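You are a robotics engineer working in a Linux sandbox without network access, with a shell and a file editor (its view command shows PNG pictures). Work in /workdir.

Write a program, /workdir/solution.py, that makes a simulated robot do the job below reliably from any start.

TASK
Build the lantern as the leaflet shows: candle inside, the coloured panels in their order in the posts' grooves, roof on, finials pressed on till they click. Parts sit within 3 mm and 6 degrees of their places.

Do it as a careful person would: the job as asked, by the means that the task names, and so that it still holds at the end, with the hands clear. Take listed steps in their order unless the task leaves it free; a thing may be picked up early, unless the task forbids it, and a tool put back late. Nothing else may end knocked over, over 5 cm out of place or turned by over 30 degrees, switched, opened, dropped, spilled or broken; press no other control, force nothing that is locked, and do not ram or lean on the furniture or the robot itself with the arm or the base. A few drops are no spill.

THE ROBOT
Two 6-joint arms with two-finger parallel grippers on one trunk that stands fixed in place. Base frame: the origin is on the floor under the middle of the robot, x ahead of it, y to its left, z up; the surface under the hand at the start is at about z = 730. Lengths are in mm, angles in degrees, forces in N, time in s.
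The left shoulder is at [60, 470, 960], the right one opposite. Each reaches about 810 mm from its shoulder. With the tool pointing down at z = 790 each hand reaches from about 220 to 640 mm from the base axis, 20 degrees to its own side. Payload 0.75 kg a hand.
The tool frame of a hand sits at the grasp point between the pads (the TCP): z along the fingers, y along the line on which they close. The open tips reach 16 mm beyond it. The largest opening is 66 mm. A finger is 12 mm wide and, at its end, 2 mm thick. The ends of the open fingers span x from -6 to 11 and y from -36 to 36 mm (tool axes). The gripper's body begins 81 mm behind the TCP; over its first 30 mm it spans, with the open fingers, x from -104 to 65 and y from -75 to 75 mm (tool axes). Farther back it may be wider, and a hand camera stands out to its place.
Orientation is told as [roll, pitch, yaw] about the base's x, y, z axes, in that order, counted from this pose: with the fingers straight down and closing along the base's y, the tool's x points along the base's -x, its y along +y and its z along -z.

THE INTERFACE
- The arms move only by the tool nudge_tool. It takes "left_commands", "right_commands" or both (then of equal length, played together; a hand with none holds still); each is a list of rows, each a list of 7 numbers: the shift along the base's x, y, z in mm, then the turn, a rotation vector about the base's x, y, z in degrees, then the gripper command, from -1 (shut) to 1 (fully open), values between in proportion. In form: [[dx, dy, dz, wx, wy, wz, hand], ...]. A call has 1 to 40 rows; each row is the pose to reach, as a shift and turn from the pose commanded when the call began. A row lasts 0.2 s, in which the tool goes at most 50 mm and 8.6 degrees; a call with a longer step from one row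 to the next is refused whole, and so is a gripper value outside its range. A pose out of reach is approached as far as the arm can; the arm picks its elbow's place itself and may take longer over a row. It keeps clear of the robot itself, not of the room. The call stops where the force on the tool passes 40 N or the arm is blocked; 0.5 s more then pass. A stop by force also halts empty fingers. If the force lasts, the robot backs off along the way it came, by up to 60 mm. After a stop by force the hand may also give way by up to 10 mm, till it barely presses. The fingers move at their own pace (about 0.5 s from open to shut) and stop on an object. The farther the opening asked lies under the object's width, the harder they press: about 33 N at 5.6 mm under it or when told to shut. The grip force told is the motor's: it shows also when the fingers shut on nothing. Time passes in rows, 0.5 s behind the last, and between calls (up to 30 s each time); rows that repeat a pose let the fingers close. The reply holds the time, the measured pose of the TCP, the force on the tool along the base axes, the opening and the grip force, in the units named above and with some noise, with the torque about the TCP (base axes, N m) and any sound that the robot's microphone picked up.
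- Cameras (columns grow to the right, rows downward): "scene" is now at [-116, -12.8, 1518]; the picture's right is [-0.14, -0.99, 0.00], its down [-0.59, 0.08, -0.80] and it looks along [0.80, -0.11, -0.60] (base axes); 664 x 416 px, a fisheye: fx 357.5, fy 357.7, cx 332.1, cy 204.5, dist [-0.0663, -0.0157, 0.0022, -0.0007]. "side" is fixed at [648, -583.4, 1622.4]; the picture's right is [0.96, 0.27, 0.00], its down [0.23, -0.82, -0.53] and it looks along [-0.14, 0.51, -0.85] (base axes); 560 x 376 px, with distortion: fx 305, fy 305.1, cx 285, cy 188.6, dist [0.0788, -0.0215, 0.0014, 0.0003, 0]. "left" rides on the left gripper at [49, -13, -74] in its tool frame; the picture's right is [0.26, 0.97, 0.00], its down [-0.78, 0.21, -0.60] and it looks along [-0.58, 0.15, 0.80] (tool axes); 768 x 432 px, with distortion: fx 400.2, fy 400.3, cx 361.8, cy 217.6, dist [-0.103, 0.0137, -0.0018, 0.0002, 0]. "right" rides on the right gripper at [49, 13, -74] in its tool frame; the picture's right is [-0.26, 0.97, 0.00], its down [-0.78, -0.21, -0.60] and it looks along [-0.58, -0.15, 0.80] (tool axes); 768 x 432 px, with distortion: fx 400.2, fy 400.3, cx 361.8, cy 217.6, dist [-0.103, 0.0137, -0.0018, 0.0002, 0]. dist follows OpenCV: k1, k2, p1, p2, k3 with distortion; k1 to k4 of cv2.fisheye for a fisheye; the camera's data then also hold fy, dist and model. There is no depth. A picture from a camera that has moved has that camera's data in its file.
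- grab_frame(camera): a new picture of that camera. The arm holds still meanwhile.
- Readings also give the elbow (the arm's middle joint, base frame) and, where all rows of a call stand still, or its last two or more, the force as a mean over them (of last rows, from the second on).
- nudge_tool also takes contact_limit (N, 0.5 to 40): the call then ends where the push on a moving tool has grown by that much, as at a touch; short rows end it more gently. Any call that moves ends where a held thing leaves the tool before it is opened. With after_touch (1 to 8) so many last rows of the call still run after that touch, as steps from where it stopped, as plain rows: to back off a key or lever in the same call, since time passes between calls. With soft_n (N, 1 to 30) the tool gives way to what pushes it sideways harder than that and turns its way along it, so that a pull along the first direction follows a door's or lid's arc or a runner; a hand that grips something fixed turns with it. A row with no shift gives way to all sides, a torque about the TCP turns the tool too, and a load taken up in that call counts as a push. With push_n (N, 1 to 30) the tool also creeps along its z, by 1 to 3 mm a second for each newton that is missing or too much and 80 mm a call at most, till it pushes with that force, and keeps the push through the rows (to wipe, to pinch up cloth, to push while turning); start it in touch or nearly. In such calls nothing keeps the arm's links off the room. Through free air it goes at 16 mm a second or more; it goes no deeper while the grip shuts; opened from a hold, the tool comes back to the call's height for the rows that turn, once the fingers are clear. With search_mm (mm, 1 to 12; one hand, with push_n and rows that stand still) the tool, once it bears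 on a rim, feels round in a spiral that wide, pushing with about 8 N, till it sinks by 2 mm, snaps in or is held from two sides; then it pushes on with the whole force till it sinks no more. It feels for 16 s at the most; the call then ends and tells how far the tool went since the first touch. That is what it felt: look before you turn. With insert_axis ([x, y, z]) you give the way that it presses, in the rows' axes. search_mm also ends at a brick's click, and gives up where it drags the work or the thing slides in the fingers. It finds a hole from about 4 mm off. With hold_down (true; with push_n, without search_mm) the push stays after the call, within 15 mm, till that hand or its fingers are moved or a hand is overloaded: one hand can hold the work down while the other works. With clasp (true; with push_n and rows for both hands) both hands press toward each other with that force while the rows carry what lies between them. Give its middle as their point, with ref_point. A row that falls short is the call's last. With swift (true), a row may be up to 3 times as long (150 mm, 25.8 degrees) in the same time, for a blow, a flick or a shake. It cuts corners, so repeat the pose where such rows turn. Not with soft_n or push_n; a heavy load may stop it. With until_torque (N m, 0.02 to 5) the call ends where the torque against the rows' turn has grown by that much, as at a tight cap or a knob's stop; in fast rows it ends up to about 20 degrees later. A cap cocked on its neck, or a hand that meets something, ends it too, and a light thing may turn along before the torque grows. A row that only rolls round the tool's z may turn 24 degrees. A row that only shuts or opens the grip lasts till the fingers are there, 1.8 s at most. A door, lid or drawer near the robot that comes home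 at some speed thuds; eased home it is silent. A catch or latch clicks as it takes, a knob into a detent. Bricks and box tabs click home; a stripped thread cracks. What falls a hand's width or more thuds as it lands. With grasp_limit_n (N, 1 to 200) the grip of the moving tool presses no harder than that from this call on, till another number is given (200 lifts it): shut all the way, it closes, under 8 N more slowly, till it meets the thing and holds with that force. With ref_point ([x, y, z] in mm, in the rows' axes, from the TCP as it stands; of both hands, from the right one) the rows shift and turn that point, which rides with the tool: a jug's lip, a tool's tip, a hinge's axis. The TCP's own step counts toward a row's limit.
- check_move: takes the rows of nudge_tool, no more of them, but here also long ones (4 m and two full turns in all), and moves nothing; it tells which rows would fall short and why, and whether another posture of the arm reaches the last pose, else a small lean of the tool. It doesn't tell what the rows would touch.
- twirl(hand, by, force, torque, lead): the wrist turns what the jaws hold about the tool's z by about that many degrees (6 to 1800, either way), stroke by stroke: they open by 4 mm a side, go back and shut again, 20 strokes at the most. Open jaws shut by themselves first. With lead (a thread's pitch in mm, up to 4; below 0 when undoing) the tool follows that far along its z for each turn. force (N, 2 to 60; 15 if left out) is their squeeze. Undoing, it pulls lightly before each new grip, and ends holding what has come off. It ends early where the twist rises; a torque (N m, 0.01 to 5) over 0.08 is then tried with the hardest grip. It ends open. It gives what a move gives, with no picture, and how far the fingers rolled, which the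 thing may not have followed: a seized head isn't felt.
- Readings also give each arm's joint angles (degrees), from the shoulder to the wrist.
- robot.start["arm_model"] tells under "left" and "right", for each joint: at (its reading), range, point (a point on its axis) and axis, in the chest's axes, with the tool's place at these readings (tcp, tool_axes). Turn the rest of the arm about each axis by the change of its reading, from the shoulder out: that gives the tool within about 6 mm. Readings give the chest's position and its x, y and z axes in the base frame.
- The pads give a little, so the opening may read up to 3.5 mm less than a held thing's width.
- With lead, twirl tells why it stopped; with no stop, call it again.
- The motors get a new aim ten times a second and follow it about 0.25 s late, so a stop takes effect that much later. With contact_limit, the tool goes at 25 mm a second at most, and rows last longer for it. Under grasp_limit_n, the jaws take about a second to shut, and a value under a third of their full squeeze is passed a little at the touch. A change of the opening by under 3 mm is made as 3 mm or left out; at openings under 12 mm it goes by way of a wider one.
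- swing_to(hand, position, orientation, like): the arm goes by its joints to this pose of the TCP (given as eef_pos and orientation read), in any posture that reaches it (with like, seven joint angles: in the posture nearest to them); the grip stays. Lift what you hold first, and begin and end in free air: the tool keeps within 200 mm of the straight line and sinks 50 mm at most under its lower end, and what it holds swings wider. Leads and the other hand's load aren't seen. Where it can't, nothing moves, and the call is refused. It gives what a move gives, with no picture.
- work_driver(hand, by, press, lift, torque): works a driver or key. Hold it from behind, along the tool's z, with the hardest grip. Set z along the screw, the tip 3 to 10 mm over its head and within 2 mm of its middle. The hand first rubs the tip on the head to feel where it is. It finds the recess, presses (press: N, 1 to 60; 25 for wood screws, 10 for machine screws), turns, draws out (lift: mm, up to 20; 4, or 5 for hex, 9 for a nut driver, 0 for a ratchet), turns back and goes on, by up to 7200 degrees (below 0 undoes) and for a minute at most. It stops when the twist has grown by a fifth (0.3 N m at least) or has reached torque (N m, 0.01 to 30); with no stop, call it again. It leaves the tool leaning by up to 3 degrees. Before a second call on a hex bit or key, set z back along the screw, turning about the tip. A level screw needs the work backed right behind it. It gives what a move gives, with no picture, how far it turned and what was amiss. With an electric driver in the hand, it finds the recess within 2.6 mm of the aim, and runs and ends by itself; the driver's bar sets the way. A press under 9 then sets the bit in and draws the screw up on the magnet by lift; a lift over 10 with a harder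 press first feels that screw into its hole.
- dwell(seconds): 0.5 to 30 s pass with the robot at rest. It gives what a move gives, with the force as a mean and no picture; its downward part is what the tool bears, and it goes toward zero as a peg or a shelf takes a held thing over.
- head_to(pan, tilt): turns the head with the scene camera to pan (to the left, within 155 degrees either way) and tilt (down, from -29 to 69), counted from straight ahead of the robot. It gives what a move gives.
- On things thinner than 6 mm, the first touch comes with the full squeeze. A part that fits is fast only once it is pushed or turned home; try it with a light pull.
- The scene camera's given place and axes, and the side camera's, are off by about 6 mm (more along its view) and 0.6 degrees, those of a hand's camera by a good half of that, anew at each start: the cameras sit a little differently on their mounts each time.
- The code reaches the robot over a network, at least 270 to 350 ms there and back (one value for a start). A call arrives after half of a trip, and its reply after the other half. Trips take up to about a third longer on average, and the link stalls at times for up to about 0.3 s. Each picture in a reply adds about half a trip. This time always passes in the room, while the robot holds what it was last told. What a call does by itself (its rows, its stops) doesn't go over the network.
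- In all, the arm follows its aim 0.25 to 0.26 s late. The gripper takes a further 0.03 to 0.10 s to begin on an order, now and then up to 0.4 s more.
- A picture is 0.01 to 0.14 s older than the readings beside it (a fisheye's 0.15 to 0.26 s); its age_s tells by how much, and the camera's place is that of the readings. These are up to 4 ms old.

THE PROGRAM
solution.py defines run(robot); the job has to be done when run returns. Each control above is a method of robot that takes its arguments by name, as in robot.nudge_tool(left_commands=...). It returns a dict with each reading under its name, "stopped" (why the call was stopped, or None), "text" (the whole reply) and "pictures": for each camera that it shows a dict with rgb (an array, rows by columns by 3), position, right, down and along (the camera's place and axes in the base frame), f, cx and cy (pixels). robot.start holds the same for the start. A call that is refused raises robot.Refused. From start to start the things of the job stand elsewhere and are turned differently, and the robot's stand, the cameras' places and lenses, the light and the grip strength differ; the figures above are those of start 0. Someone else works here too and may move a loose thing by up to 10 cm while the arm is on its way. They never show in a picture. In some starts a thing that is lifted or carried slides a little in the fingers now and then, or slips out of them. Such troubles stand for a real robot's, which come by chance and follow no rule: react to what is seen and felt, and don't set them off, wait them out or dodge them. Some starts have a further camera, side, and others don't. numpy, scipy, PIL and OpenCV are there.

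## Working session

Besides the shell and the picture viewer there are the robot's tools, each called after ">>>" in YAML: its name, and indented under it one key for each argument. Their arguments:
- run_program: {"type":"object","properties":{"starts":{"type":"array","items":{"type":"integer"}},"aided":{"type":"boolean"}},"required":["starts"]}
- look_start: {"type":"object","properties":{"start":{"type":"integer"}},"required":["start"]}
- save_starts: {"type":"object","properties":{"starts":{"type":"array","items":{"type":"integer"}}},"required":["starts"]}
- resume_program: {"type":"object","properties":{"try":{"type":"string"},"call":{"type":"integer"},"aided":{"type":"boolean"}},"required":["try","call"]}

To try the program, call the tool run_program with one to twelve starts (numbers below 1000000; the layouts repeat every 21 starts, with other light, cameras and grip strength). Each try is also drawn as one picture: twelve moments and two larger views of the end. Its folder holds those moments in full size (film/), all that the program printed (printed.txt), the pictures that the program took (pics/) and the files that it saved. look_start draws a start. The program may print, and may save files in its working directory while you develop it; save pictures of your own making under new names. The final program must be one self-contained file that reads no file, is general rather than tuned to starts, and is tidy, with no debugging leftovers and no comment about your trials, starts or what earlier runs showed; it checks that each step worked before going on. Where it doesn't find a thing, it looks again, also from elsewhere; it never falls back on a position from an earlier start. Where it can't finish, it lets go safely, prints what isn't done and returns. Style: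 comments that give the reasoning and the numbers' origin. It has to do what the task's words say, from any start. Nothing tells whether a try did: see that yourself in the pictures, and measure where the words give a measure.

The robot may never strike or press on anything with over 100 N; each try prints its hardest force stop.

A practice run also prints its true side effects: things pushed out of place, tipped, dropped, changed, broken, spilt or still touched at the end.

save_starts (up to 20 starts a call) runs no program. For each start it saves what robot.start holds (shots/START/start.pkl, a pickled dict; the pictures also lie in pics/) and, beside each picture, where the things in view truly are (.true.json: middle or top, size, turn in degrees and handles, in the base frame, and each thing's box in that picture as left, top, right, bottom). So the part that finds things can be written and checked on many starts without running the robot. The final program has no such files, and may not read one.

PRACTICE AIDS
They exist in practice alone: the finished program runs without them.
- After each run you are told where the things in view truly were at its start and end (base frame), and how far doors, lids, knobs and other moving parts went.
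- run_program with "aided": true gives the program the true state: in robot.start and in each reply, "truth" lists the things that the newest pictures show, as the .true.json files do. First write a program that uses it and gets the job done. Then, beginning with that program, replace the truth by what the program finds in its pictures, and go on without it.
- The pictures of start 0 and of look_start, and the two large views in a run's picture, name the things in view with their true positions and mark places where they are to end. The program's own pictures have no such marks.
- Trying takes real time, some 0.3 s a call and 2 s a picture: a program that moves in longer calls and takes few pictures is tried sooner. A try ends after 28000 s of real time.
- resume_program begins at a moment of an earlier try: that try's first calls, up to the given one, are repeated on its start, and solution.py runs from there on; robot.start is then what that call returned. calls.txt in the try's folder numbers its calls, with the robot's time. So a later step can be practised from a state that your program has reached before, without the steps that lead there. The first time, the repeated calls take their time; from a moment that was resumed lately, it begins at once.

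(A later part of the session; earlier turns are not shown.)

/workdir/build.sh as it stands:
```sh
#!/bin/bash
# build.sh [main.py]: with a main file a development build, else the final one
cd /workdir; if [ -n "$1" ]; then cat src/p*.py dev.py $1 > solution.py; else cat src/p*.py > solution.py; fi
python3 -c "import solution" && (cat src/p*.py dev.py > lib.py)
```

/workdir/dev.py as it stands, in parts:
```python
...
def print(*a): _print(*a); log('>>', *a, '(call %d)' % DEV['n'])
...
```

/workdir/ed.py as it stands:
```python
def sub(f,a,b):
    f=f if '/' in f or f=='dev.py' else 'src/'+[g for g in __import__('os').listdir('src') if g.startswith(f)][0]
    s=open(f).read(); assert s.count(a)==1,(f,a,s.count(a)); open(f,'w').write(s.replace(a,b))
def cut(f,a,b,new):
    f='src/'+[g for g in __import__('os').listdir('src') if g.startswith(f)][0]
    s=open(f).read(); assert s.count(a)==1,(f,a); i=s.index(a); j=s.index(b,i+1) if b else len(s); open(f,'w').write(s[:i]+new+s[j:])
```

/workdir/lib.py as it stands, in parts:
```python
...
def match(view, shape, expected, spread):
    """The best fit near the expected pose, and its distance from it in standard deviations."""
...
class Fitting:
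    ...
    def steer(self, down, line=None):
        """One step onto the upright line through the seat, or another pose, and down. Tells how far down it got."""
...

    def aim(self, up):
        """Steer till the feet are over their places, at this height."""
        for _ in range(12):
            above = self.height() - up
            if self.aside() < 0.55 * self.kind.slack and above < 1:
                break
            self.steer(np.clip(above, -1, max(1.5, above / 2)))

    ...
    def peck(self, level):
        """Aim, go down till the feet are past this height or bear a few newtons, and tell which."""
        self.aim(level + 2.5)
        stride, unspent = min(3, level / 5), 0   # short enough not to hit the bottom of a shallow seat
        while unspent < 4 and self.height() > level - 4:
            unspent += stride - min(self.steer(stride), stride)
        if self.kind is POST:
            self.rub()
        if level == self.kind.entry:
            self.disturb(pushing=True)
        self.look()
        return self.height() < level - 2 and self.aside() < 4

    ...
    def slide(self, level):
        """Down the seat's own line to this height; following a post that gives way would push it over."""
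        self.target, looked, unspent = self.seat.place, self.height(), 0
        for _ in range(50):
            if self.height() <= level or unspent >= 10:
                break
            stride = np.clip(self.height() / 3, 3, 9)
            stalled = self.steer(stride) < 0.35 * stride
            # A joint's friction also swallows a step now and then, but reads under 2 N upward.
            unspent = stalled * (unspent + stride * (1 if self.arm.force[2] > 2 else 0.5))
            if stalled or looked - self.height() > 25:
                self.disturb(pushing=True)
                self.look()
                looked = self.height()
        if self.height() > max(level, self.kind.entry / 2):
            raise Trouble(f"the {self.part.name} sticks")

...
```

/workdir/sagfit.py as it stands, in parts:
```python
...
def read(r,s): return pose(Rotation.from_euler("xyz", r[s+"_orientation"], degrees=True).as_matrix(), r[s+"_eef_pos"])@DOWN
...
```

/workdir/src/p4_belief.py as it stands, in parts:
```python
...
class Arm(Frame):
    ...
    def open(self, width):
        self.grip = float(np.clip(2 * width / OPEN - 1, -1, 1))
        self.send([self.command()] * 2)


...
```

```bash
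cd /workdir && cat > m_peck.py <<'E'
import glob,re,numpy as np,collections
LV={'holder':[14.2],'candle':[7.4],'post':[13],'panel':[133.5,114.2],'roof':[19.3],'finial':[11.3]}
rows=[]
for d in sorted(sum([glob.glob('runs/%s*'%a) for a in ('043','044','045','048','049','052')],[])):
    try: L=open(d+'/dev.txt').read().split('\n')
    except Exception: continue
    kind=None; last=[]
    for l in L:
        m=re.match(r'== call \d+ t \d+: (\S+) ?(.*)',l)
        if m: kind=m[2].split()[-1] if m[1]=='set_in' else None; continue
        m=re.match(r'   (steer|peck|look|rub) off \[.*\] h (\S+) a (\S+) F \[(.*)\] call (\d+)',l)
        if not(m and kind): continue
        h,F=float(m[2]),np.array(m[4].split(),float)
        if m[1]=='steer': last.append((h,F[2],float(m[3])))
        if m[1]=='peck' and last:
            lv=min(LV[kind],key=lambda v:abs(v-2-last[-1][0]))
            if last[-1][0]>lv-4: rows.append((d[5:],kind,lv,last[-1][0]-lv,[x[1] for x in last[-3:]],last[-1][2],h-lv,m[5]))
            last=[]
print(len(rows))
for r in sorted(rows,key=lambda r:(r[1],r[4][-1])): print('%-13s %-6s %5.1f above %5.1f Fz %-18s aside %.1f then %5.1f c%s'%r)
E
python3 m_peck.py | awk 'NR==1 || $2!="post"' | head -90; python3 m_peck.py | awk '$2=="post"' | head -40
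```

```text
105
048_start214  candle   7.4 above   3.7 Fz [np.float64(-0.2), np.float64(2.7), np.float64(1.1)] aside 1.5 then   3.5 c120
048_start208  candle   7.4 above  -2.5 Fz [np.float64(1.0), np.float64(0.5), np.float64(1.6)] aside 0.2 then  -2.5 c135
043_start163  finial  11.3 above  -1.4 Fz [np.float64(1.1), np.float64(0.4), np.float64(-2.5)] aside 0.2 then  -1.7 c754
049_start219  finial  11.3 above   2.6 Fz [np.float64(1.0), np.float64(-0.7), np.float64(-2.5)] aside 0.8 then   1.0 c968
043_start200  finial  11.3 above   2.2 Fz [np.float64(-0.4), np.float64(1.1), np.float64(-2.3)] aside 1.1 then   2.5 c762
049_start217  finial  11.3 above  -0.3 Fz [np.float64(1.9), np.float64(2.0), np.float64(-1.2)] aside 0.5 then  -0.6 c811
052_start236  finial  11.3 above  -0.7 Fz [np.float64(-0.3), np.float64(1.6), np.float64(-0.3)] aside 2.1 then  -0.3 c1368
049_start201  finial  11.3 above   1.8 Fz [np.float64(-1.6), np.float64(1.2), np.float64(1.1)] aside 0.7 then   1.3 c836
049_start219  finial  11.3 above   1.1 Fz [np.float64(-2.0), np.float64(3.2), np.float64(1.1)] aside 1.1 then   0.5 c946
049_start220  finial  11.3 above  -3.9 Fz [np.float64(-0.1), np.float64(0.1), np.float64(1.2)] aside 0.4 then  -4.4 c1341
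049_start220  finial  11.3 above  -1.2 Fz [np.float64(-1.1), np.float64(-1.4), np.float64(1.6)] aside 1.0 then  -1.5 c1088
049_start219  finial  11.3 above  -2.6 Fz [np.float64(1.5), np.float64(1.2), np.float64(1.8)] aside 1.0 then  -4.2 c753
049_start219  finial  11.3 above  -3.0 Fz [np.float64(2.2), np.float64(1.6), np.float64(2.6)] aside 1.1 then  -3.9 c876
052_start236  finial  11.3 above  -1.7 Fz [np.float64(1.6), np.float64(1.5), np.float64(2.6)] aside 0.9 then  -0.8 c1347
052_start243  finial  11.3 above   0.0 Fz [np.float64(1.0), np.float64(-2.7), np.float64(2.7)] aside 1.1 then  -0.3 c727
052_start243  finial  11.3 above  -0.6 Fz [np.float64(-0.9), np.float64(1.7), np.float64(2.7)] aside 1.1 then  -1.2 c948
049_start220  finial  11.3 above   0.8 Fz [np.float64(1.5), np.float64(3.2), np.float64(3.0)] aside 1.4 then   0.1 c1319
052_start236  finial  11.3 above   2.0 Fz [np.float64(-0.5), np.float64(1.7), np.float64(3.0)] aside 1.1 then   1.9 c1437
052_start236  finial  11.3 above  -1.4 Fz [np.float64(3.3), np.float64(5.0), np.float64(4.4)] aside 1.3 then  -0.7 c1415
052_start236  finial  11.3 above  -1.2 Fz [np.float64(1.5), np.float64(0.4), np.float64(4.5)] aside 1.1 then  -0.4 c1256
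043_start163  finial  11.3 above  -0.5 Fz [np.float64(1.2), np.float64(4.7), np.float64(6.3)] aside 0.5 then  -0.8 c731
052_start236  finial  11.3 above  -1.5 Fz [np.float64(-1.5), np.float64(5.2), np.float64(6.3)] aside 1.2 then  -0.9 c1390
043_start200  finial  11.3 above  -0.8 Fz [np.float64(1.2), np.float64(7.3), np.float64(9.8)] aside 1.0 then  -0.7 c780
052_start236  finial  11.3 above  -0.7 Fz [np.float64(3.3), np.float64(11.0), np.float64(10.7)] aside 0.8 then  -0.4 c1231
052_start244  finial  11.3 above  -0.1 Fz [np.float64(2.1), np.float64(10.8), np.float64(10.9)] aside 1.2 then  -0.3 c804
052_start244  finial  11.3 above   0.1 Fz [np.float64(-0.3), np.float64(3.3), np.float64(11.6)] aside 1.5 then  -0.1 c825
043_start164  holder  14.2 above  -2.4 Fz [np.float64(-1.3), np.float64(0.7), np.float64(0.8)] aside 0.9 then  -2.9 c117
043_start164  holder  14.2 above   0.8 Fz [np.float64(0.2), np.float64(0.6), np.float64(1.9)] aside 2.7 then   0.3 c97
043_start169  panel  133.5 above  -0.2 Fz [np.float64(2.2), np.float64(2.0), np.float64(-3.2)] aside 0.1 then   0.0 c385
045_start185  panel  133.5 above   2.0 Fz [np.float64(-3.4), np.float64(1.9), np.float64(1.6)] aside 1.0 then   2.0 c428
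043_start169  panel  133.5 above  -3.9 Fz [np.float64(-4.5), np.float64(-1.7), np.float64(1.9)] aside 0.4 then  -3.6 c397
043_start167  panel  133.5 above  -0.5 Fz [np.float64(-3.0), np.float64(2.1), np.float64(2.1)] aside 1.2 then  -0.6 c484
045_start184  panel  133.5 above  -3.6 Fz [np.float64(-3.7), np.float64(-2.7), np.float64(2.2)] aside 1.6 then  -4.3 c556
049_start220  panel  114.2 above   1.0 Fz [np.float64(-1.5), np.float64(2.4), np.float64(2.3)] aside 1.1 then   0.4 c455
049_start220  panel  114.2 above   2.1 Fz [np.float64(-4.6), np.float64(1.6), np.float64(2.3)] aside 0.8 then   2.7 c537
048_start208  panel  114.2 above  -1.6 Fz [np.float64(0.7), np.float64(2.3), np.float64(2.4)] aside 1.1 then  -1.4 c634
049_start201  panel  133.5 above  -2.0 Fz [np.float64(2.6), np.float64(1.7), np.float64(2.4)] aside 1.3 then  -2.0 c572
049_start220  panel  114.2 above   1.7 Fz [np.float64(-2.6), np.float64(2.0), np.float64(2.4)] aside 1.8 then   1.7 c875
043_start200  panel  114.2 above  -2.8 Fz [np.float64(2.4), np.float64(2.0), np.float64(2.6)] aside 0.6 then  -2.2 c594
048_start208  panel  114.2 above   0.0 Fz [np.float64(0.2), np.float64(2.7), np.float64(2.6)] aside 1.4 then  -0.5 c387
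043_start167  panel  133.5 above  -1.0 Fz [np.float64(1.3), np.float64(-0.5), np.float64(2.7)] aside 0.4 then  -1.2 c557
045_start185  panel  133.5 above  -0.3 Fz [np.float64(-3.0), np.float64(3.6), np.float64(2.7)] aside 2.0 then  -0.4 c449
048_start214  panel  114.2 above  -0.2 Fz [np.float64(-0.3), np.float64(-3.8), np.float64(2.7)] aside 1.7 then  -0.1 c623
049_start220  panel  133.5 above  -0.8 Fz [np.float64(3.3), np.float64(2.0), np.float64(2.7)] aside 2.1 then  -0.8 c472
052_start235  panel  114.2 above   7.2 Fz [np.float64(2.7), np.float64(3.2), np.float64(2.8)] aside 0.5 then   7.4 c431
049_start202  panel  133.5 above  -3.3 Fz [np.float64(2.8), np.float64(2.9), np.float64(3.1)] aside 0.9 then  -3.8 c627
049_start220  panel  114.2 above   2.6 Fz [np.float64(0.0), np.float64(-0.3), np.float64(3.1)] aside 1.8 then  -1.7 c501
049_start220  panel  133.5 above  -0.3 Fz [np.float64(3.5), np.float64(2.7), np.float64(3.1)] aside 1.0 then  -0.6 c594
049_start220  panel  133.5 above  -1.0 Fz [np.float64(0.5), np.float64(2.6), np.float64(3.1)] aside 0.6 then  -1.3 c614
048_start215  panel  133.5 above  -3.9 Fz [np.float64(2.1), np.float64(3.3), np.float64(3.2)] aside 1.1 then  -4.2 c605
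043_start163  panel  133.5 above   2.4 Fz [np.float64(-5.1), np.float64(0.6), np.float64(3.3)] aside 2.0 then   1.0 c462
043_start165  panel  133.5 above  -3.5 Fz [np.float64(2.7), np.float64(2.9), np.float64(3.3)] aside 1.0 then  -5.4 c383
043_start200  panel  114.2 above  -3.0 Fz [np.float64(3.1), np.float64(2.9), np.float64(3.4)] aside 1.2 then  -3.5 c391
048_start208  panel  114.2 above   0.1 Fz [np.float64(-3.5), np.float64(3.1), np.float64(3.4)] aside 1.5 then   0.2 c413
048_start208  panel  114.2 above  -0.2 Fz [np.float64(-2.1), np.float64(2.7), np.float64(3.6)] aside 0.6 then   0.0 c438
052_start236  panel  133.5 above  -0.6 Fz [np.float64(-4.3), np.float64(3.4), np.float64(3.6)] aside 0.9 then  -0.5 c665
049_start220  panel  133.5 above   0.8 Fz [np.float64(-0.1), np.float64(3.4), np.float64(3.7)] aside 0.4 then   0.2 c782
043_start179  panel  133.5 above   0.4 Fz [np.float64(-0.2), np.float64(3.2), np.float64(3.8)] aside 0.9 then   0.6 c375
049_start220  panel  133.5 above  -3.9 Fz [np.float64(3.6), np.float64(2.5), np.float64(3.9)] aside 1.2 then  -6.2 c632
043_start174  panel  114.2 above  -0.6 Fz [np.float64(1.7), np.float64(5.3), np.float64(4.6)] aside 0.9 then  -0.1 c592
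052_start236  panel  114.2 above   0.1 Fz [np.float64(-2.1), np.float64(1.1), np.float64(4.9)] aside 2.2 then   0.1 c695
049_start220  panel  114.2 above  -2.1 Fz [np.float64(4.5), np.float64(5.1), np.float64(5.0)] aside 0.4 then   0.0 c649
052_start236  panel  114.2 above   0.1 Fz [np.float64(7.9), np.float64(9.2), np.float64(7.6)] aside 1.0 then   0.5 c725
049_start220  panel  114.2 above  -0.3 Fz [np.float64(2.8), np.float64(8.0), np.float64(9.4)] aside 0.2 then   0.0 c565
043_start167  roof    19.3 above  -3.9 Fz [np.float64(0.7), np.float64(0.0), np.float64(0.3)] aside 1.2 then  -4.1 c702
049_start217  roof    19.3 above  -3.9 Fz [np.float64(-3.2), np.float64(1.6), np.float64(1.4)] aside 1.2 then  -4.0 c701
044_start176  post    13.0 above   2.3 Fz [np.float64(-0.1), np.float64(1.0), np.float64(-1.0)] aside 3.3 then  -3.0 c272
049_start218  post    13.0 above   2.5 Fz [np.float64(-0.9), np.float64(3.4), np.float64(-0.8)] aside 1.8 then   2.5 c338
052_start237  post    13.0 above  -0.4 Fz [np.float64(0.1), np.float64(-0.4), np.float64(-0.1)] aside 0.9 then   5.0 c230
052_start243  post    13.0 above  -0.8 Fz [np.float64(-1.7), np.float64(-0.1), np.float64(0.4)] aside 0.4 then  -3.1 c208
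052_start236  post    13.0 above  -0.3 Fz [np.float64(1.4), np.float64(2.3), np.float64(1.1)] aside 0.4 then  -0.9 c282
048_start208  post    13.0 above   1.3 Fz [np.float64(-0.9), np.float64(1.8), np.float64(1.7)] aside 1.3 then  -4.7 c234
049_start201  post    13.0 above   2.8 Fz [np.float64(-0.9), np.float64(2.0), np.float64(1.8)] aside 1.8 then  -6.2 c226
044_start178  post    13.0 above   2.6 Fz [np.float64(-0.5), np.float64(1.5), np.float64(1.9)] aside 1.3 then  -5.3 c329
045_start180  post    13.0 above   1.5 Fz [np.float64(0.5), np.float64(0.2), np.float64(2.1)] aside 1.1 then  -8.7 c355
049_start201  post    13.0 above   3.5 Fz [np.float64(-1.0), np.float64(-1.0), np.float64(2.1)] aside 1.9 then  -5.5 c336
045_start183  post    13.0 above  -3.9 Fz [np.float64(4.4), np.float64(8.4), np.float64(2.7)] aside 1.0 then  -3.7 c332
052_start244  post    13.0 above  -3.7 Fz [np.float64(3.5), np.float64(2.9), np.float64(2.9)] aside 1.5 then  -4.3 c266
048_start209  post    13.0 above   0.0 Fz [np.float64(0.0), np.float64(2.3), np.float64(3.1)] aside 1.2 then  -7.6 c340
052_start236  post    13.0 above  -0.9 Fz [np.float64(-0.3), np.float64(1.3), np.float64(3.1)] aside 0.5 then   8.9 c583
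048_start213  post    13.0 above  -0.2 Fz [np.float64(0.5), np.float64(1.9), np.float64(6.1)] aside 1.8 then  -5.4 c264
052_start236  post    13.0 above  -0.4 Fz [np.float64(1.0), np.float64(2.3), np.float64(6.1)] aside 2.7 then   1.1 c435
048_start209  post    13.0 above   0.8 Fz [np.float64(1.8), np.float64(3.0), np.float64(6.2)] aside 2.2 then  -3.9 c242
052_start236  post    13.0 above  -0.2 Fz [np.float64(2.8), np.float64(11.8), np.float64(6.5)] aside 2.5 then   0.7 c463
048_start216  post    13.0 above   0.7 Fz [np.float64(0.6), np.float64(2.6), np.float64(7.1)] aside 2.7 then  -4.0 c287
049_start218  post    13.0 above   0.7 Fz [np.float64(-0.3), np.float64(-0.1), np.float64(8.0)] aside 2.9 then  -6.1 c274
043_start167  post    13.0 above   0.8 Fz [np.float64(0.8), np.float64(3.2), np.float64(8.2)] aside 3.2 then  -3.8 c302
052_start243  post    13.0 above   0.8 Fz [np.float64(0.6), np.float64(3.0), np.float64(8.3)] aside 2.7 then  -5.9 c306
049_start201  post    13.0 above   1.4 Fz [np.float64(-1.5), np.float64(3.3), np.float64(8.7)] aside 3.2 then  -3.6 c276
048_start215  post    13.0 above   1.1 Fz [np.float64(1.9), np.float64(9.1), np.float64(8.8)] aside 2.8 then  -3.5 c293
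043_start174  post    13.0 above   0.3 Fz [np.float64(-0.6), np.float64(1.6), np.float64(8.9)] aside 1.9 then  -5.3 c228
052_start235  post    13.0 above   0.9 Fz [np.float64(2.4), np.float64(8.1), np.float64(9.0)] aside 2.8 then  -2.2 c239
048_start215  post    13.0 above  -1.0 Fz [np.float64(0.2), np.float64(5.0), np.float64(9.2)] aside 1.9 then  -6.1 c190
048_start209  post    13.0 above   1.2 Fz [np.float64(2.5), np.float64(6.8), np.float64(9.4)] aside 2.4 then  -4.8 c287
044_start177  post    13.0 above   0.6 Fz [np.float64(2.0), np.float64(6.5), np.float64(9.7)] aside 3.4 then  -4.9 c266
045_start180  post    13.0 above   0.7 Fz [np.float64(0.2), np.float64(2.1), np.float64(9.8)] aside 2.3 then  -4.9 c204
052_start236  post    13.0 above  -0.2 Fz [np.float64(0.0), np.float64(1.5), np.float64(10.1)] aside 1.7 then  -3.4 c523
043_start163  post    13.0 above   0.9 Fz [np.float64(0.3), np.float64(3.9), np.float64(10.6)] aside 3.7 then  -3.9 c283
043_start200  post    13.0 above   0.8 Fz [np.float64(-0.4), np.float64(1.8), np.float64(10.6)] aside 2.6 then  -3.7 c233
045_start182  post    13.0 above   0.6 Fz [np.float64(0.3), np.float64(12.0), np.float64(11.8)] aside 3.2 then  -4.4 c185
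052_start236  post    13.0 above  -1.2 Fz [np.float64(2.8), np.float64(8.6), np.float64(11.9)] aside 1.1 then   0.7 c258
052_start236  post    13.0 above  -0.1 Fz [np.float64(1.8), np.float64(8.2), np.float64(11.9)] aside 3.3 then   0.7 c405
052_start236  post    13.0 above  -0.3 Fz [np.float64(2.4), np.float64(3.7), np.float64(12.0)] aside 3.4 then   0.9 c493
043_start166  post    13.0 above   1.0 Fz [np.float64(-0.7), np.float64(2.7), np.float64(12.3)] aside 1.7 then  -3.9 c191
052_start236  post    13.0 above   0.0 Fz [np.float64(2.1), np.float64(7.6), np.float64(13.4)] aside 3.1 then   1.2 c371
```

```bash
cd /workdir && python3 - <<'E'
from ed import *
sub('p6','''    def aim(self, up):''','''    def stall(self, short):
        """How much of a step that fell short to put down to a touch.

        A joint's friction also swallows a step now and then, but reads under 4 N upward."""
        return max(short, 0) * (1 if self.arm.force[2] > 4 else 0.5)

    def aim(self, up):''')
sub('p6',"            unspent += stride - min(self.steer(stride), stride)\n","            unspent += self.stall(stride - self.steer(stride))\n")
sub('p6','''            # A joint's friction also swallows a step now and then, but reads under 2 N upward.
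            unspent = stalled * (unspent + stride * (1 if self.arm.force[2] > 2 else 0.5))
''','''            unspent = stalled * (unspent + self.stall(stride))
''')
E
./build.sh x0.py
```

```text
(no output)
```

>>> run_program:
  starts: [236,220,235,522,539,544,545,556,504,229]
  aided: true

```text
start 236: the program ran to its end; ended at 1737 s after 981 calls; force stops 0; side effects: none; picture: runs/056_start236/film.png
truly, at the start (base frame, mm): lantern base middle [552.0, -124.0, 741.0], turned -89.0 degrees; candle holder middle [475.0, 283.0, 751.0], turned 89.0 degrees; battery candle middle [357.0, 205.0, 748.0], turned -119.0 degrees; grooved post middle [593.0, 253.0, 812.0], turned -90.0 degrees; red panel middle [568.0, -283.0, 792.0], turned -90.0 degrees; grooved post middle [593.0, 193.0, 812.0], turned 0.0 degrees; yellow panel middle [480.0, -282.0, 792.0], turned -90.0 degrees; grooved post middle [593.0, 133.0, 812.0], turned 0.0 degrees; green panel middle [612.0, -283.0, 792.0], turned -90.0 degrees; grooved post middle [593.0, 73.0, 812.0], turned -90.0 degrees; blue panel middle [524.0, -283.0, 792.0], turned -90.0 degrees; domed roof middle [548.0, -423.0, 766.0], turned -90.0 degrees; brass finial middle [473.0, 123.0, 751.0], turned -90.0 degrees; brass finial middle [473.0, 68.0, 751.0], turned -90.0 degrees; brass finial middle [525.0, 123.0, 751.0], turned -90.0 degrees; brass finial middle [525.0, 68.0, 751.0], turned -90.0 degrees
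truly, at the end (base frame, mm): lantern base middle [310.0, -8.0, 741.0], turned -90.0 degrees; candle holder middle [311.0, -8.0, 753.0], turned 73.0 degrees; battery candle middle [310.0, -8.0, 779.0], turned -149.0 degrees; grooved post middle [261.0, 42.0, 812.0], turned -90.0 degrees; red panel middle [261.0, -8.0, 808.0], turned -91.0 degrees; grooved post middle [360.0, -59.0, 812.0], turned 88.0 degrees; yellow panel middle [311.0, -59.0, 808.0], turned 179.0 degrees; grooved post middle [260.0, -58.0, 812.0], turned -1.0 degrees; green panel middle [361.0, -8.0, 808.0], turned -90.0 degrees; grooved post middle [361.0, 41.0, 812.0], turned 180.0 degrees; blue panel middle [312.0, 42.0, 808.0], turned 180.0 degrees; domed roof middle [310.0, -9.0, 897.0], turned 0.0 degrees; brass finial middle [261.0, 42.0, 891.0], turned -137.0 degrees; brass finial middle [361.0, 41.0, 891.0], turned -47.0 degrees; brass finial middle [261.0, -58.0, 891.0], turned -108.0 degrees; brass finial middle [360.0, -59.0, 891.0], turned -107.0 degrees
The lantern is built.
330 MB, cpu 172 s, 193 pictures, last: done, press [14, 15, 17, 26]

start 220: the program ran to its end; ended at 1779 s after 969 calls; force stops 0; side effects: none; picture: runs/056_start220/film.png
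truly, at the start (base frame, mm): lantern base middle [535.0, -117.0, 741.0], turned -89.0 degrees; candle holder middle [376.0, 204.0, 745.0], turned -125.0 degrees; battery candle middle [350.0, 274.0, 748.0], turned -86.0 degrees; grooved post middle [593.0, 253.0, 812.0], turned -90.0 degrees; red panel middle [581.0, -281.0, 792.0], turned -93.0 degrees; grooved post middle [593.0, 193.0, 812.0], turned 0.0 degrees; yellow panel middle [493.0, -276.0, 792.0], turned -93.0 degrees; grooved post middle [593.0, 133.0, 812.0], turned 0.0 degrees; green panel middle [625.0, -284.0, 792.0], turned -93.0 degrees; grooved post middle [593.0, 73.0, 812.0], turned -90.0 degrees; blue panel middle [537.0, -279.0, 792.0], turned -93.0 degrees; domed roof middle [553.0, -420.0, 766.0], turned -93.0 degrees; brass finial middle [473.0, 123.0, 751.0], turned -90.0 degrees; brass finial middle [473.0, 68.0, 751.0], turned -90.0 degrees; brass finial middle [525.0, 123.0, 751.0], turned -90.0 degrees; brass finial middle [525.0, 68.0, 751.0], turned -90.0 degrees
truly, at the end (base frame, mm): lantern base middle [318.0, -18.0, 741.0], turned -90.0 degrees; candle holder middle [318.0, -18.0, 753.0], turned -139.0 degrees; battery candle middle [318.0, -19.0, 779.0], turned -131.0 degrees; grooved post middle [268.0, 32.0, 812.0], turned -90.0 degrees; red panel middle [268.0, -18.0, 808.0], turned -90.0 degrees; grooved post middle [368.0, -68.0, 812.0], turned 90.0 degrees; yellow panel middle [318.0, -68.0, 808.0], turned -180.0 degrees; grooved post middle [268.0, -68.0, 812.0], turned 0.0 degrees; green panel middle [369.0, -18.0, 808.0], turned -90.0 degrees; grooved post middle [368.0, 32.0, 812.0], turned -180.0 degrees; blue panel middle [319.0, 32.0, 808.0], turned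 -180.0 degrees; domed roof middle [318.0, -19.0, 897.0], turned 0.0 degrees; brass finial middle [368.0, 32.0, 891.0], turned -136.0 degrees; brass finial middle [268.0, -68.0, 891.0], turned -143.0 degrees; brass finial middle [268.0, 32.0, 891.0], turned -117.0 degrees; brass finial middle [368.0, -68.0, 891.0], turned -105.0 degrees
Trouble: the base is not where it was
Trouble: the post is not where it was
The lantern is built.
373 MB, cpu 181 s, 197 pictures, last: done, press [28, 16, 16, 26]

start 235: the program ran to its end; ended at 1622 s after 914 calls; force stops 0; side effects: none; picture: runs/056_start235/film.png
truly, at the start (base frame, mm): lantern base middle [528.0, -97.0, 741.0], turned -90.0 degrees; candle holder middle [419.0, 180.0, 747.0], turned 72.0 degrees; battery candle middle [503.0, 262.0, 754.0], turned 146.0 degrees; grooved post middle [593.0, 253.0, 812.0], turned -90.0 degrees; red panel middle [572.0, -282.0, 792.0], turned -94.0 degrees; grooved post middle [593.0, 193.0, 812.0], turned 0.0 degrees; yellow panel middle [484.0, -276.0, 792.0], turned -94.0 degrees; grooved post middle [593.0, 133.0, 812.0], turned 0.0 degrees; green panel middle [616.0, -285.0, 792.0], turned -94.0 degrees; grooved post middle [593.0, 73.0, 812.0], turned -90.0 degrees; blue panel middle [528.0, -279.0, 792.0], turned -94.0 degrees; domed roof middle [543.0, -420.0, 766.0], turned -94.0 degrees; brass finial middle [473.0, 123.0, 751.0], turned -90.0 degrees; brass finial middle [473.0, 68.0, 751.0], turned -90.0 degrees; brass finial middle [525.0, 123.0, 751.0], turned -90.0 degrees; brass finial middle [525.0, 68.0, 751.0], turned -90.0 degrees
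truly, at the end (base frame, mm): lantern base middle [311.0, -5.0, 741.0], turned -89.0 degrees; candle holder middle [311.0, -6.0, 753.0], turned 57.0 degrees; battery candle middle [311.0, -5.0, 779.0], turned 42.0 degrees; grooved post middle [261.0, 44.0, 812.0], turned -89.0 degrees; red panel middle [261.0, -6.0, 808.0], turned -90.0 degrees; grooved post middle [362.0, -55.0, 812.0], turned 90.0 degrees; yellow panel middle [312.0, -56.0, 808.0], turned -179.0 degrees; grooved post middle [262.0, -56.0, 812.0], turned 1.0 degrees; green panel middle [362.0, -4.0, 808.0], turned -89.0 degrees; grooved post middle [361.0, 45.0, 812.0], turned -179.0 degrees; blue panel middle [311.0, 45.0, 808.0], turned -179.0 degrees; domed roof middle [311.0, -6.0, 897.0], turned 1.0 degrees; brass finial middle [361.0, 45.0, 891.0], turned -104.0 degrees; brass finial middle [261.0, 44.0, 891.0], turned -135.0 degrees; brass finial middle [262.0, -56.0, 891.0], turned -136.0 degrees; brass finial middle [362.0, -55.0, 891.0], turned -105.0 degrees
The lantern is built.
314 MB, cpu 170 s, 186 pictures, last: done, press [7, 3, 16, 22]

start 522: the program ran to its end; ended at 1587 s after 927 calls; force stops 0; side effects: none; picture: runs/056_start522/film.png
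truly, at the start (base frame, mm): lantern base middle [562.0, -91.0, 741.0], turned -76.0 degrees; candle holder middle [373.0, 249.0, 745.0], turned 141.0 degrees; battery candle middle [467.0, 252.0, 754.0], turned -58.0 degrees; grooved post middle [593.0, 253.0, 812.0], turned -90.0 degrees; red panel middle [538.0, -275.0, 792.0], turned -89.0 degrees; grooved post middle [593.0, 193.0, 812.0], turned 0.0 degrees; yellow panel middle [450.0, -277.0, 792.0], turned -89.0 degrees; grooved post middle [593.0, 133.0, 812.0], turned 0.0 degrees; green panel middle [582.0, -275.0, 792.0], turned -89.0 degrees; grooved post middle [593.0, 73.0, 812.0], turned -90.0 degrees; blue panel middle [494.0, -276.0, 792.0], turned -89.0 degrees; domed roof middle [521.0, -416.0, 766.0], turned -89.0 degrees; brass finial middle [473.0, 123.0, 751.0], turned -90.0 degrees; brass finial middle [473.0, 68.0, 751.0], turned -90.0 degrees; brass finial middle [525.0, 123.0, 751.0], turned -90.0 degrees; brass finial middle [525.0, 68.0, 751.0], turned -90.0 degrees
truly, at the end (base frame, mm): lantern base middle [319.0, -13.0, 741.0], turned -92.0 degrees; candle holder middle [318.0, -13.0, 753.0], turned 125.0 degrees; battery candle middle [319.0, -12.0, 779.0], turned -75.0 degrees; grooved post middle [271.0, 39.0, 812.0], turned -92.0 degrees; red panel middle [268.0, -11.0, 808.0], turned -92.0 degrees; grooved post middle [368.0, -64.0, 812.0], turned 87.0 degrees; yellow panel middle [317.0, -62.0, 808.0], turned 178.0 degrees; grooved post middle [267.0, -61.0, 812.0], turned -1.0 degrees; green panel middle [370.0, -14.0, 808.0], turned -92.0 degrees; grooved post middle [371.0, 36.0, 812.0], turned 178.0 degrees; blue panel middle [321.0, 38.0, 808.0], turned 178.0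 degrees; domed roof middle [318.0, -13.0, 897.0], turned -2.0 degrees; brass finial middle [271.0, 39.0, 891.0], turned -108.0 degrees; brass finial middle [371.0, 36.0, 891.0], turned -92.0 degrees; brass finial middle [267.0, -61.0, 891.0], turned -109.0 degrees; brass finial middle [368.0, -64.0, 891.0], turned -107.0 degrees
The lantern is built.
329 MB, cpu 170 s, 189 pictures, last: done, press [25, 27, 14, 4]

start 539: the program ran to its end; ended at 1728 s after 963 calls; force stops 0; side effects: none; picture: runs/056_start539/film.png
truly, at the start (base frame, mm): lantern base middle [590.0, -114.0, 741.0], turned -95.0 degrees; candle holder middle [501.0, 353.0, 745.0], turned 95.0 degrees; battery candle middle [390.0, 196.0, 748.0], turned 107.0 degrees; grooved post middle [593.0, 253.0, 812.0], turned -90.0 degrees; red panel middle [558.0, -277.0, 792.0], turned -90.0 degrees; grooved post middle [593.0, 193.0, 812.0], turned 0.0 degrees; yellow panel middle [470.0, -277.0, 792.0], turned -90.0 degrees; grooved post middle [593.0, 133.0, 812.0], turned 0.0 degrees; green panel middle [602.0, -277.0, 792.0], turned -90.0 degrees; grooved post middle [593.0, 73.0, 812.0], turned -90.0 degrees; blue panel middle [514.0, -277.0, 792.0], turned -90.0 degrees; domed roof middle [538.0, -417.0, 766.0], turned -90.0 degrees; brass finial middle [473.0, 123.0, 751.0], turned -90.0 degrees; brass finial middle [473.0, 68.0, 751.0], turned -90.0 degrees; brass finial middle [525.0, 123.0, 751.0], turned -90.0 degrees; brass finial middle [525.0, 68.0, 751.0], turned -90.0 degrees
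truly, at the end (base frame, mm): lantern base middle [319.0, -10.0, 741.0], turned -91.0 degrees; candle holder middle [319.0, -11.0, 753.0], turned 48.0 degrees; battery candle middle [319.0, -10.0, 779.0], turned 91.0 degrees; grooved post middle [269.0, 40.0, 812.0], turned -91.0 degrees; red panel middle [268.0, -10.0, 808.0], turned -91.0 degrees; grooved post middle [368.0, -61.0, 812.0], turned 89.0 degrees; yellow panel middle [319.0, -61.0, 808.0], turned 179.0 degrees; grooved post middle [268.0, -60.0, 812.0], turned 0.0 degrees; green panel middle [369.0, -11.0, 808.0], turned -91.0 degrees; grooved post middle [369.0, 39.0, 813.0], turned 180.0 degrees; blue panel middle [320.0, 40.0, 808.0], turned -1.0 degrees; domed roof middle [318.0, -11.0, 897.0], turned 0.0 degrees; brass finial middle [269.0, 40.0, 891.0], turned -136.0 degrees; brass finial middle [369.0, 39.0, 891.0], turned -120.0 degrees; brass finial middle [268.0, -60.0, 891.0], turned -95.0 degrees; brass finial middle [368.0, -61.0, 891.0], turned -106.0 degrees
The lantern is built.
324 MB, cpu 183 s, 201 pictures, last: done, press [18, 23, 29]

start 544: the program ran to its end; ended at 1726 s after 934 calls; force stops 0; side effects: none; picture: runs/056_start544/film.png
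truly, at the start (base frame, mm): lantern base middle [552.0, -110.0, 741.0], turned -84.0 degrees; candle holder middle [343.0, 254.0, 745.0], turned 58.0 degrees; battery candle middle [498.0, 193.0, 754.0], turned -90.0 degrees; grooved post middle [593.0, 253.0, 812.0], turned -90.0 degrees; red panel middle [556.0, -282.0, 792.0], turned -91.0 degrees; grooved post middle [593.0, 193.0, 812.0], turned 0.0 degrees; yellow panel middle [468.0, -281.0, 792.0], turned -91.0 degrees; grooved post middle [593.0, 133.0, 812.0], turned 0.0 degrees; green panel middle [600.0, -282.0, 792.0], turned -91.0 degrees; grooved post middle [593.0, 73.0, 812.0], turned -90.0 degrees; blue panel middle [512.0, -281.0, 792.0], turned -91.0 degrees; domed roof middle [535.0, -421.0, 766.0], turned -91.0 degrees; brass finial middle [473.0, 123.0, 751.0], turned -90.0 degrees; brass finial middle [473.0, 68.0, 751.0], turned -90.0 degrees; brass finial middle [525.0, 123.0, 751.0], turned -90.0 degrees; brass finial middle [525.0, 68.0, 751.0], turned -90.0 degrees
truly, at the end (base frame, mm): lantern base middle [330.0, -13.0, 741.0], turned -92.0 degrees; candle holder middle [330.0, -12.0, 753.0], turned 41.0 degrees; battery candle middle [331.0, -12.0, 779.0], turned -17.0 degrees; grooved post middle [282.0, 38.0, 812.0], turned -91.0 degrees; red panel middle [280.0, -12.0, 808.0], turned -92.0 degrees; grooved post middle [379.0, -65.0, 812.0], turned 88.0 degrees; yellow panel middle [329.0, -64.0, 808.0], turned 178.0 degrees; grooved post middle [279.0, -62.0, 812.0], turned -2.0 degrees; green panel middle [381.0, -15.0, 808.0], turned -92.0 degrees; grooved post middle [382.0, 36.0, 812.0], turned 178.0 degrees; blue panel middle [332.0, 37.0, 808.0], turned 179.0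 degrees; domed roof middle [330.0, -13.0, 897.0], turned -2.0 degrees; brass finial middle [282.0, 38.0, 891.0], turned -108.0 degrees; brass finial middle [279.0, -62.0, 891.0], turned -49.0 degrees; brass finial middle [382.0, 36.0, 891.0], turned -76.0 degrees; brass finial middle [379.0, -65.0, 891.0], turned -108.0 degrees
The lantern is built.
306 MB, cpu 177 s, 190 pictures, last: done, press [34, 26, 25, 20]

start 545: the program ran to its end; ended at 1819 s after 1063 calls; force stops 0; side effects: none; picture: runs/056_start545/film.png
truly, at the start (base frame, mm): lantern base middle [591.0, -98.0, 741.0], turned -177.0 degrees; candle holder middle [304.0, 189.0, 745.0], turned 35.0 degrees; battery candle middle [498.0, 193.0, 754.0], turned -90.0 degrees; grooved post middle [593.0, 253.0, 812.0], turned -90.0 degrees; red panel middle [552.0, -279.0, 792.0], turned -92.0 degrees; grooved post middle [593.0, 193.0, 812.0], turned 0.0 degrees; yellow panel middle [464.0, -276.0, 792.0], turned -92.0 degrees; grooved post middle [593.0, 133.0, 812.0], turned 0.0 degrees; green panel middle [596.0, -281.0, 792.0], turned -92.0 degrees; grooved post middle [593.0, 73.0, 812.0], turned -90.0 degrees; blue panel middle [508.0, -278.0, 792.0], turned -92.0 degrees; domed roof middle [526.0, -418.0, 766.0], turned -92.0 degrees; brass finial middle [473.0, 123.0, 751.0], turned -90.0 degrees; brass finial middle [473.0, 68.0, 751.0], turned -90.0 degrees; brass finial middle [525.0, 123.0, 751.0], turned -90.0 degrees; brass finial middle [525.0, 68.0, 751.0], turned -90.0 degrees
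truly, at the end (base frame, mm): lantern base middle [315.0, -1.0, 741.0], turned -179.0 degrees; candle holder middle [315.0, -2.0, 753.0], turned 21.0 degrees; battery candle middle [315.0, 0.0, 779.0], turned -29.0 degrees; grooved post middle [263.0, 48.0, 813.0], turned -88.0 degrees; red panel middle [264.0, -3.0, 808.0], turned -89.0 degrees; grooved post middle [366.0, -51.0, 812.0], turned 90.0 degrees; yellow panel middle [316.0, -52.0, 808.0], turned -179.0 degrees; grooved post middle [266.0, -53.0, 812.0], turned 2.0 degrees; green panel middle [366.0, -1.0, 808.0], turned -89.0 degrees; grooved post middle [364.0, 49.0, 812.0], turned -178.0 degrees; blue panel middle [314.0, 49.0, 808.0], turned -179.0 degrees; domed roof middle [315.0, -2.0, 897.0], turned 1.0 degrees; brass finial middle [364.0, 49.0, 891.0], turned -104.0 degrees; brass finial middle [263.0, 48.0, 891.0], turned -131.0 degrees; brass finial middle [266.0, -53.0, 891.0], turned -130.0 degrees; brass finial middle [366.0, -51.0, 891.0], turned -104.0 degrees
The lantern is built.
307 MB, cpu 181 s, 199 pictures, last: done, press [22, 29, 24, 20]

start 556: the program ran to its end; ended at 1706 s after 992 calls; force stops 0; side effects: none; picture: runs/056_start556/film.png
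truly, at the start (base frame, mm): lantern base middle [535.0, -117.0, 741.0], turned -89.0 degrees; candle holder middle [376.0, 204.0, 745.0], turned -125.0 degrees; battery candle middle [350.0, 274.0, 748.0], turned -86.0 degrees; grooved post middle [593.0, 253.0, 812.0], turned -90.0 degrees; red panel middle [581.0, -281.0, 792.0], turned -93.0 degrees; grooved post middle [593.0, 193.0, 812.0], turned 0.0 degrees; yellow panel middle [493.0, -276.0, 792.0], turned -93.0 degrees; grooved post middle [593.0, 133.0, 812.0], turned 0.0 degrees; green panel middle [625.0, -284.0, 792.0], turned -93.0 degrees; grooved post middle [593.0, 73.0, 812.0], turned -90.0 degrees; blue panel middle [537.0, -279.0, 792.0], turned -93.0 degrees; domed roof middle [553.0, -420.0, 766.0], turned -93.0 degrees; brass finial middle [473.0, 123.0, 751.0], turned -90.0 degrees; brass finial middle [473.0, 68.0, 751.0], turned -90.0 degrees; brass finial middle [525.0, 123.0, 751.0], turned -90.0 degrees; brass finial middle [525.0, 68.0, 751.0], turned -90.0 degrees
truly, at the end (base frame, mm): lantern base middle [321.0, -14.0, 741.0], turned -92.0 degrees; candle holder middle [320.0, -14.0, 753.0], turned -141.0 degrees; battery candle middle [321.0, -15.0, 779.0], turned -133.0 degrees; grooved post middle [272.0, 38.0, 812.0], turned -92.0 degrees; red panel middle [270.0, -12.0, 808.0], turned -92.0 degrees; grooved post middle [370.0, -65.0, 812.0], turned 88.0 degrees; yellow panel middle [320.0, -64.0, 808.0], turned 179.0 degrees; grooved post middle [270.0, -62.0, 812.0], turned -2.0 degrees; green panel middle [372.0, -15.0, 808.0], turned -92.0 degrees; grooved post middle [372.0, 35.0, 812.0], turned 178.0 degrees; blue panel middle [322.0, 37.0, 808.0], turned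 178.0 degrees; domed roof middle [321.0, -14.0, 897.0], turned -2.0 degrees; brass finial middle [272.0, 38.0, 891.0], turned -139.0 degrees; brass finial middle [372.0, 35.0, 891.0], turned -122.0 degrees; brass finial middle [270.0, -62.0, 891.0], turned -136.0 degrees; brass finial middle [370.0, -65.0, 891.0], turned -107.0 degrees
The lantern is built.
325 MB, cpu 170 s, 189 pictures, last: done, press [24, 27, 18, 4]

start 504: the program ran to its end; ended at 1699 s after 940 calls; force stops 0; side effects: none; picture: runs/056_start504/film.png
truly, at the start (base frame, mm): lantern base middle [564.0, -75.0, 741.0], turned -90.0 degrees; candle holder middle [498.0, 263.0, 751.0], turned -90.0 degrees; battery candle middle [498.0, 193.0, 754.0], turned -90.0 degrees; grooved post middle [593.0, 253.0, 812.0], turned -90.0 degrees; red panel middle [558.0, -277.0, 792.0], turned -90.0 degrees; grooved post middle [593.0, 193.0, 812.0], turned 0.0 degrees; yellow panel middle [470.0, -277.0, 792.0], turned -90.0 degrees; grooved post middle [593.0, 133.0, 812.0], turned 0.0 degrees; green panel middle [602.0, -277.0, 792.0], turned -90.0 degrees; grooved post middle [593.0, 73.0, 812.0], turned -90.0 degrees; blue panel middle [514.0, -277.0, 792.0], turned -90.0 degrees; domed roof middle [538.0, -417.0, 766.0], turned -90.0 degrees; brass finial middle [473.0, 123.0, 751.0], turned -90.0 degrees; brass finial middle [473.0, 68.0, 751.0], turned -90.0 degrees; brass finial middle [525.0, 123.0, 751.0], turned -90.0 degrees; brass finial middle [525.0, 68.0, 751.0], turned -90.0 degrees
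truly, at the end (base frame, mm): lantern base middle [316.0, -15.0, 741.0], turned -91.0 degrees; candle holder middle [316.0, -14.0, 753.0], turned 180.0 degrees; battery candle middle [316.0, -13.0, 779.0], turned -16.0 degrees; grooved post middle [267.0, 36.0, 812.0], turned -89.0 degrees; red panel middle [266.0, -15.0, 808.0], turned -91.0 degrees; grooved post middle [366.0, -65.0, 812.0], turned 89.0 degrees; yellow panel middle [316.0, -65.0, 808.0], turned 180.0 degrees; grooved post middle [266.0, -64.0, 812.0], turned -1.0 degrees; green panel middle [367.0, -15.0, 808.0], turned -91.0 degrees; grooved post middle [367.0, 35.0, 812.0], turned 180.0 degrees; blue panel middle [317.0, 36.0, 808.0], turned 180.0 degrees; domed roof middle [316.0, -15.0, 897.0], turned 0.0 degrees; brass finial middle [267.0, 36.0, 891.0], turned -103.0 degrees; brass finial middle [266.0, -64.0, 891.0], turned -101.0 degrees; brass finial middle [367.0, 35.0, 891.0], turned -73.0 degrees; brass finial middle [366.0, -66.0, 891.0], turned -104.0 degrees
The lantern is built.
320 MB, cpu 174 s, 194 pictures, last: done, press [23, 28, 8, 25]

start 229: the program ran to its end; ended at 1766 s after 963 calls; force stops 0; side effects: none; picture: runs/056_start229/film.png
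truly, at the start (base frame, mm): lantern base middle [552.0, -110.0, 741.0], turned -84.0 degrees; candle holder middle [343.0, 254.0, 745.0], turned 58.0 degrees; battery candle middle [498.0, 193.0, 754.0], turned -90.0 degrees; grooved post middle [593.0, 253.0, 812.0], turned -90.0 degrees; red panel middle [556.0, -282.0, 792.0], turned -91.0 degrees; grooved post middle [593.0, 193.0, 812.0], turned 0.0 degrees; yellow panel middle [468.0, -281.0, 792.0], turned -91.0 degrees; grooved post middle [593.0, 133.0, 812.0], turned 0.0 degrees; green panel middle [600.0, -282.0, 792.0], turned -91.0 degrees; grooved post middle [593.0, 73.0, 812.0], turned -90.0 degrees; blue panel middle [512.0, -281.0, 792.0], turned -91.0 degrees; domed roof middle [535.0, -421.0, 766.0], turned -91.0 degrees; brass finial middle [473.0, 123.0, 751.0], turned -90.0 degrees; brass finial middle [473.0, 68.0, 751.0], turned -90.0 degrees; brass finial middle [525.0, 123.0, 751.0], turned -90.0 degrees; brass finial middle [525.0, 68.0, 751.0], turned -90.0 degrees
truly, at the end (base frame, mm): lantern base middle [321.0, -10.0, 741.0], turned -91.0 degrees; candle holder middle [321.0, -10.0, 753.0], turned 42.0 degrees; battery candle middle [321.0, -10.0, 779.0], turned -31.0 degrees; grooved post middle [271.0, 41.0, 812.0], turned -91.0 degrees; red panel middle [270.0, -10.0, 808.0], turned -91.0 degrees; grooved post middle [370.0, -61.0, 813.0], turned 89.0 degrees; yellow panel middle [320.0, -60.0, 808.0], turned 179.0 degrees; grooved post middle [270.0, -60.0, 812.0], turned -1.0 degrees; green panel middle [372.0, -11.0, 808.0], turned -91.0 degrees; grooved post middle [372.0, 39.0, 812.0], turned 179.0 degrees; blue panel middle [322.0, 41.0, 808.0], turned 179.0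 degrees; domed roof middle [321.0, -10.0, 897.0], turned 0.0 degrees; brass finial middle [271.0, 41.0, 891.0], turned -106.0 degrees; brass finial middle [372.0, 39.0, 891.0], turned -123.0 degrees; brass finial middle [270.0, -60.0, 891.0], turned -139.0 degrees; brass finial middle [370.0, -61.0, 891.0], turned -108.0 degrees
The lantern is built.
318 MB, cpu 170 s, 190 pictures, last: done, press [16, 27, 26]
```

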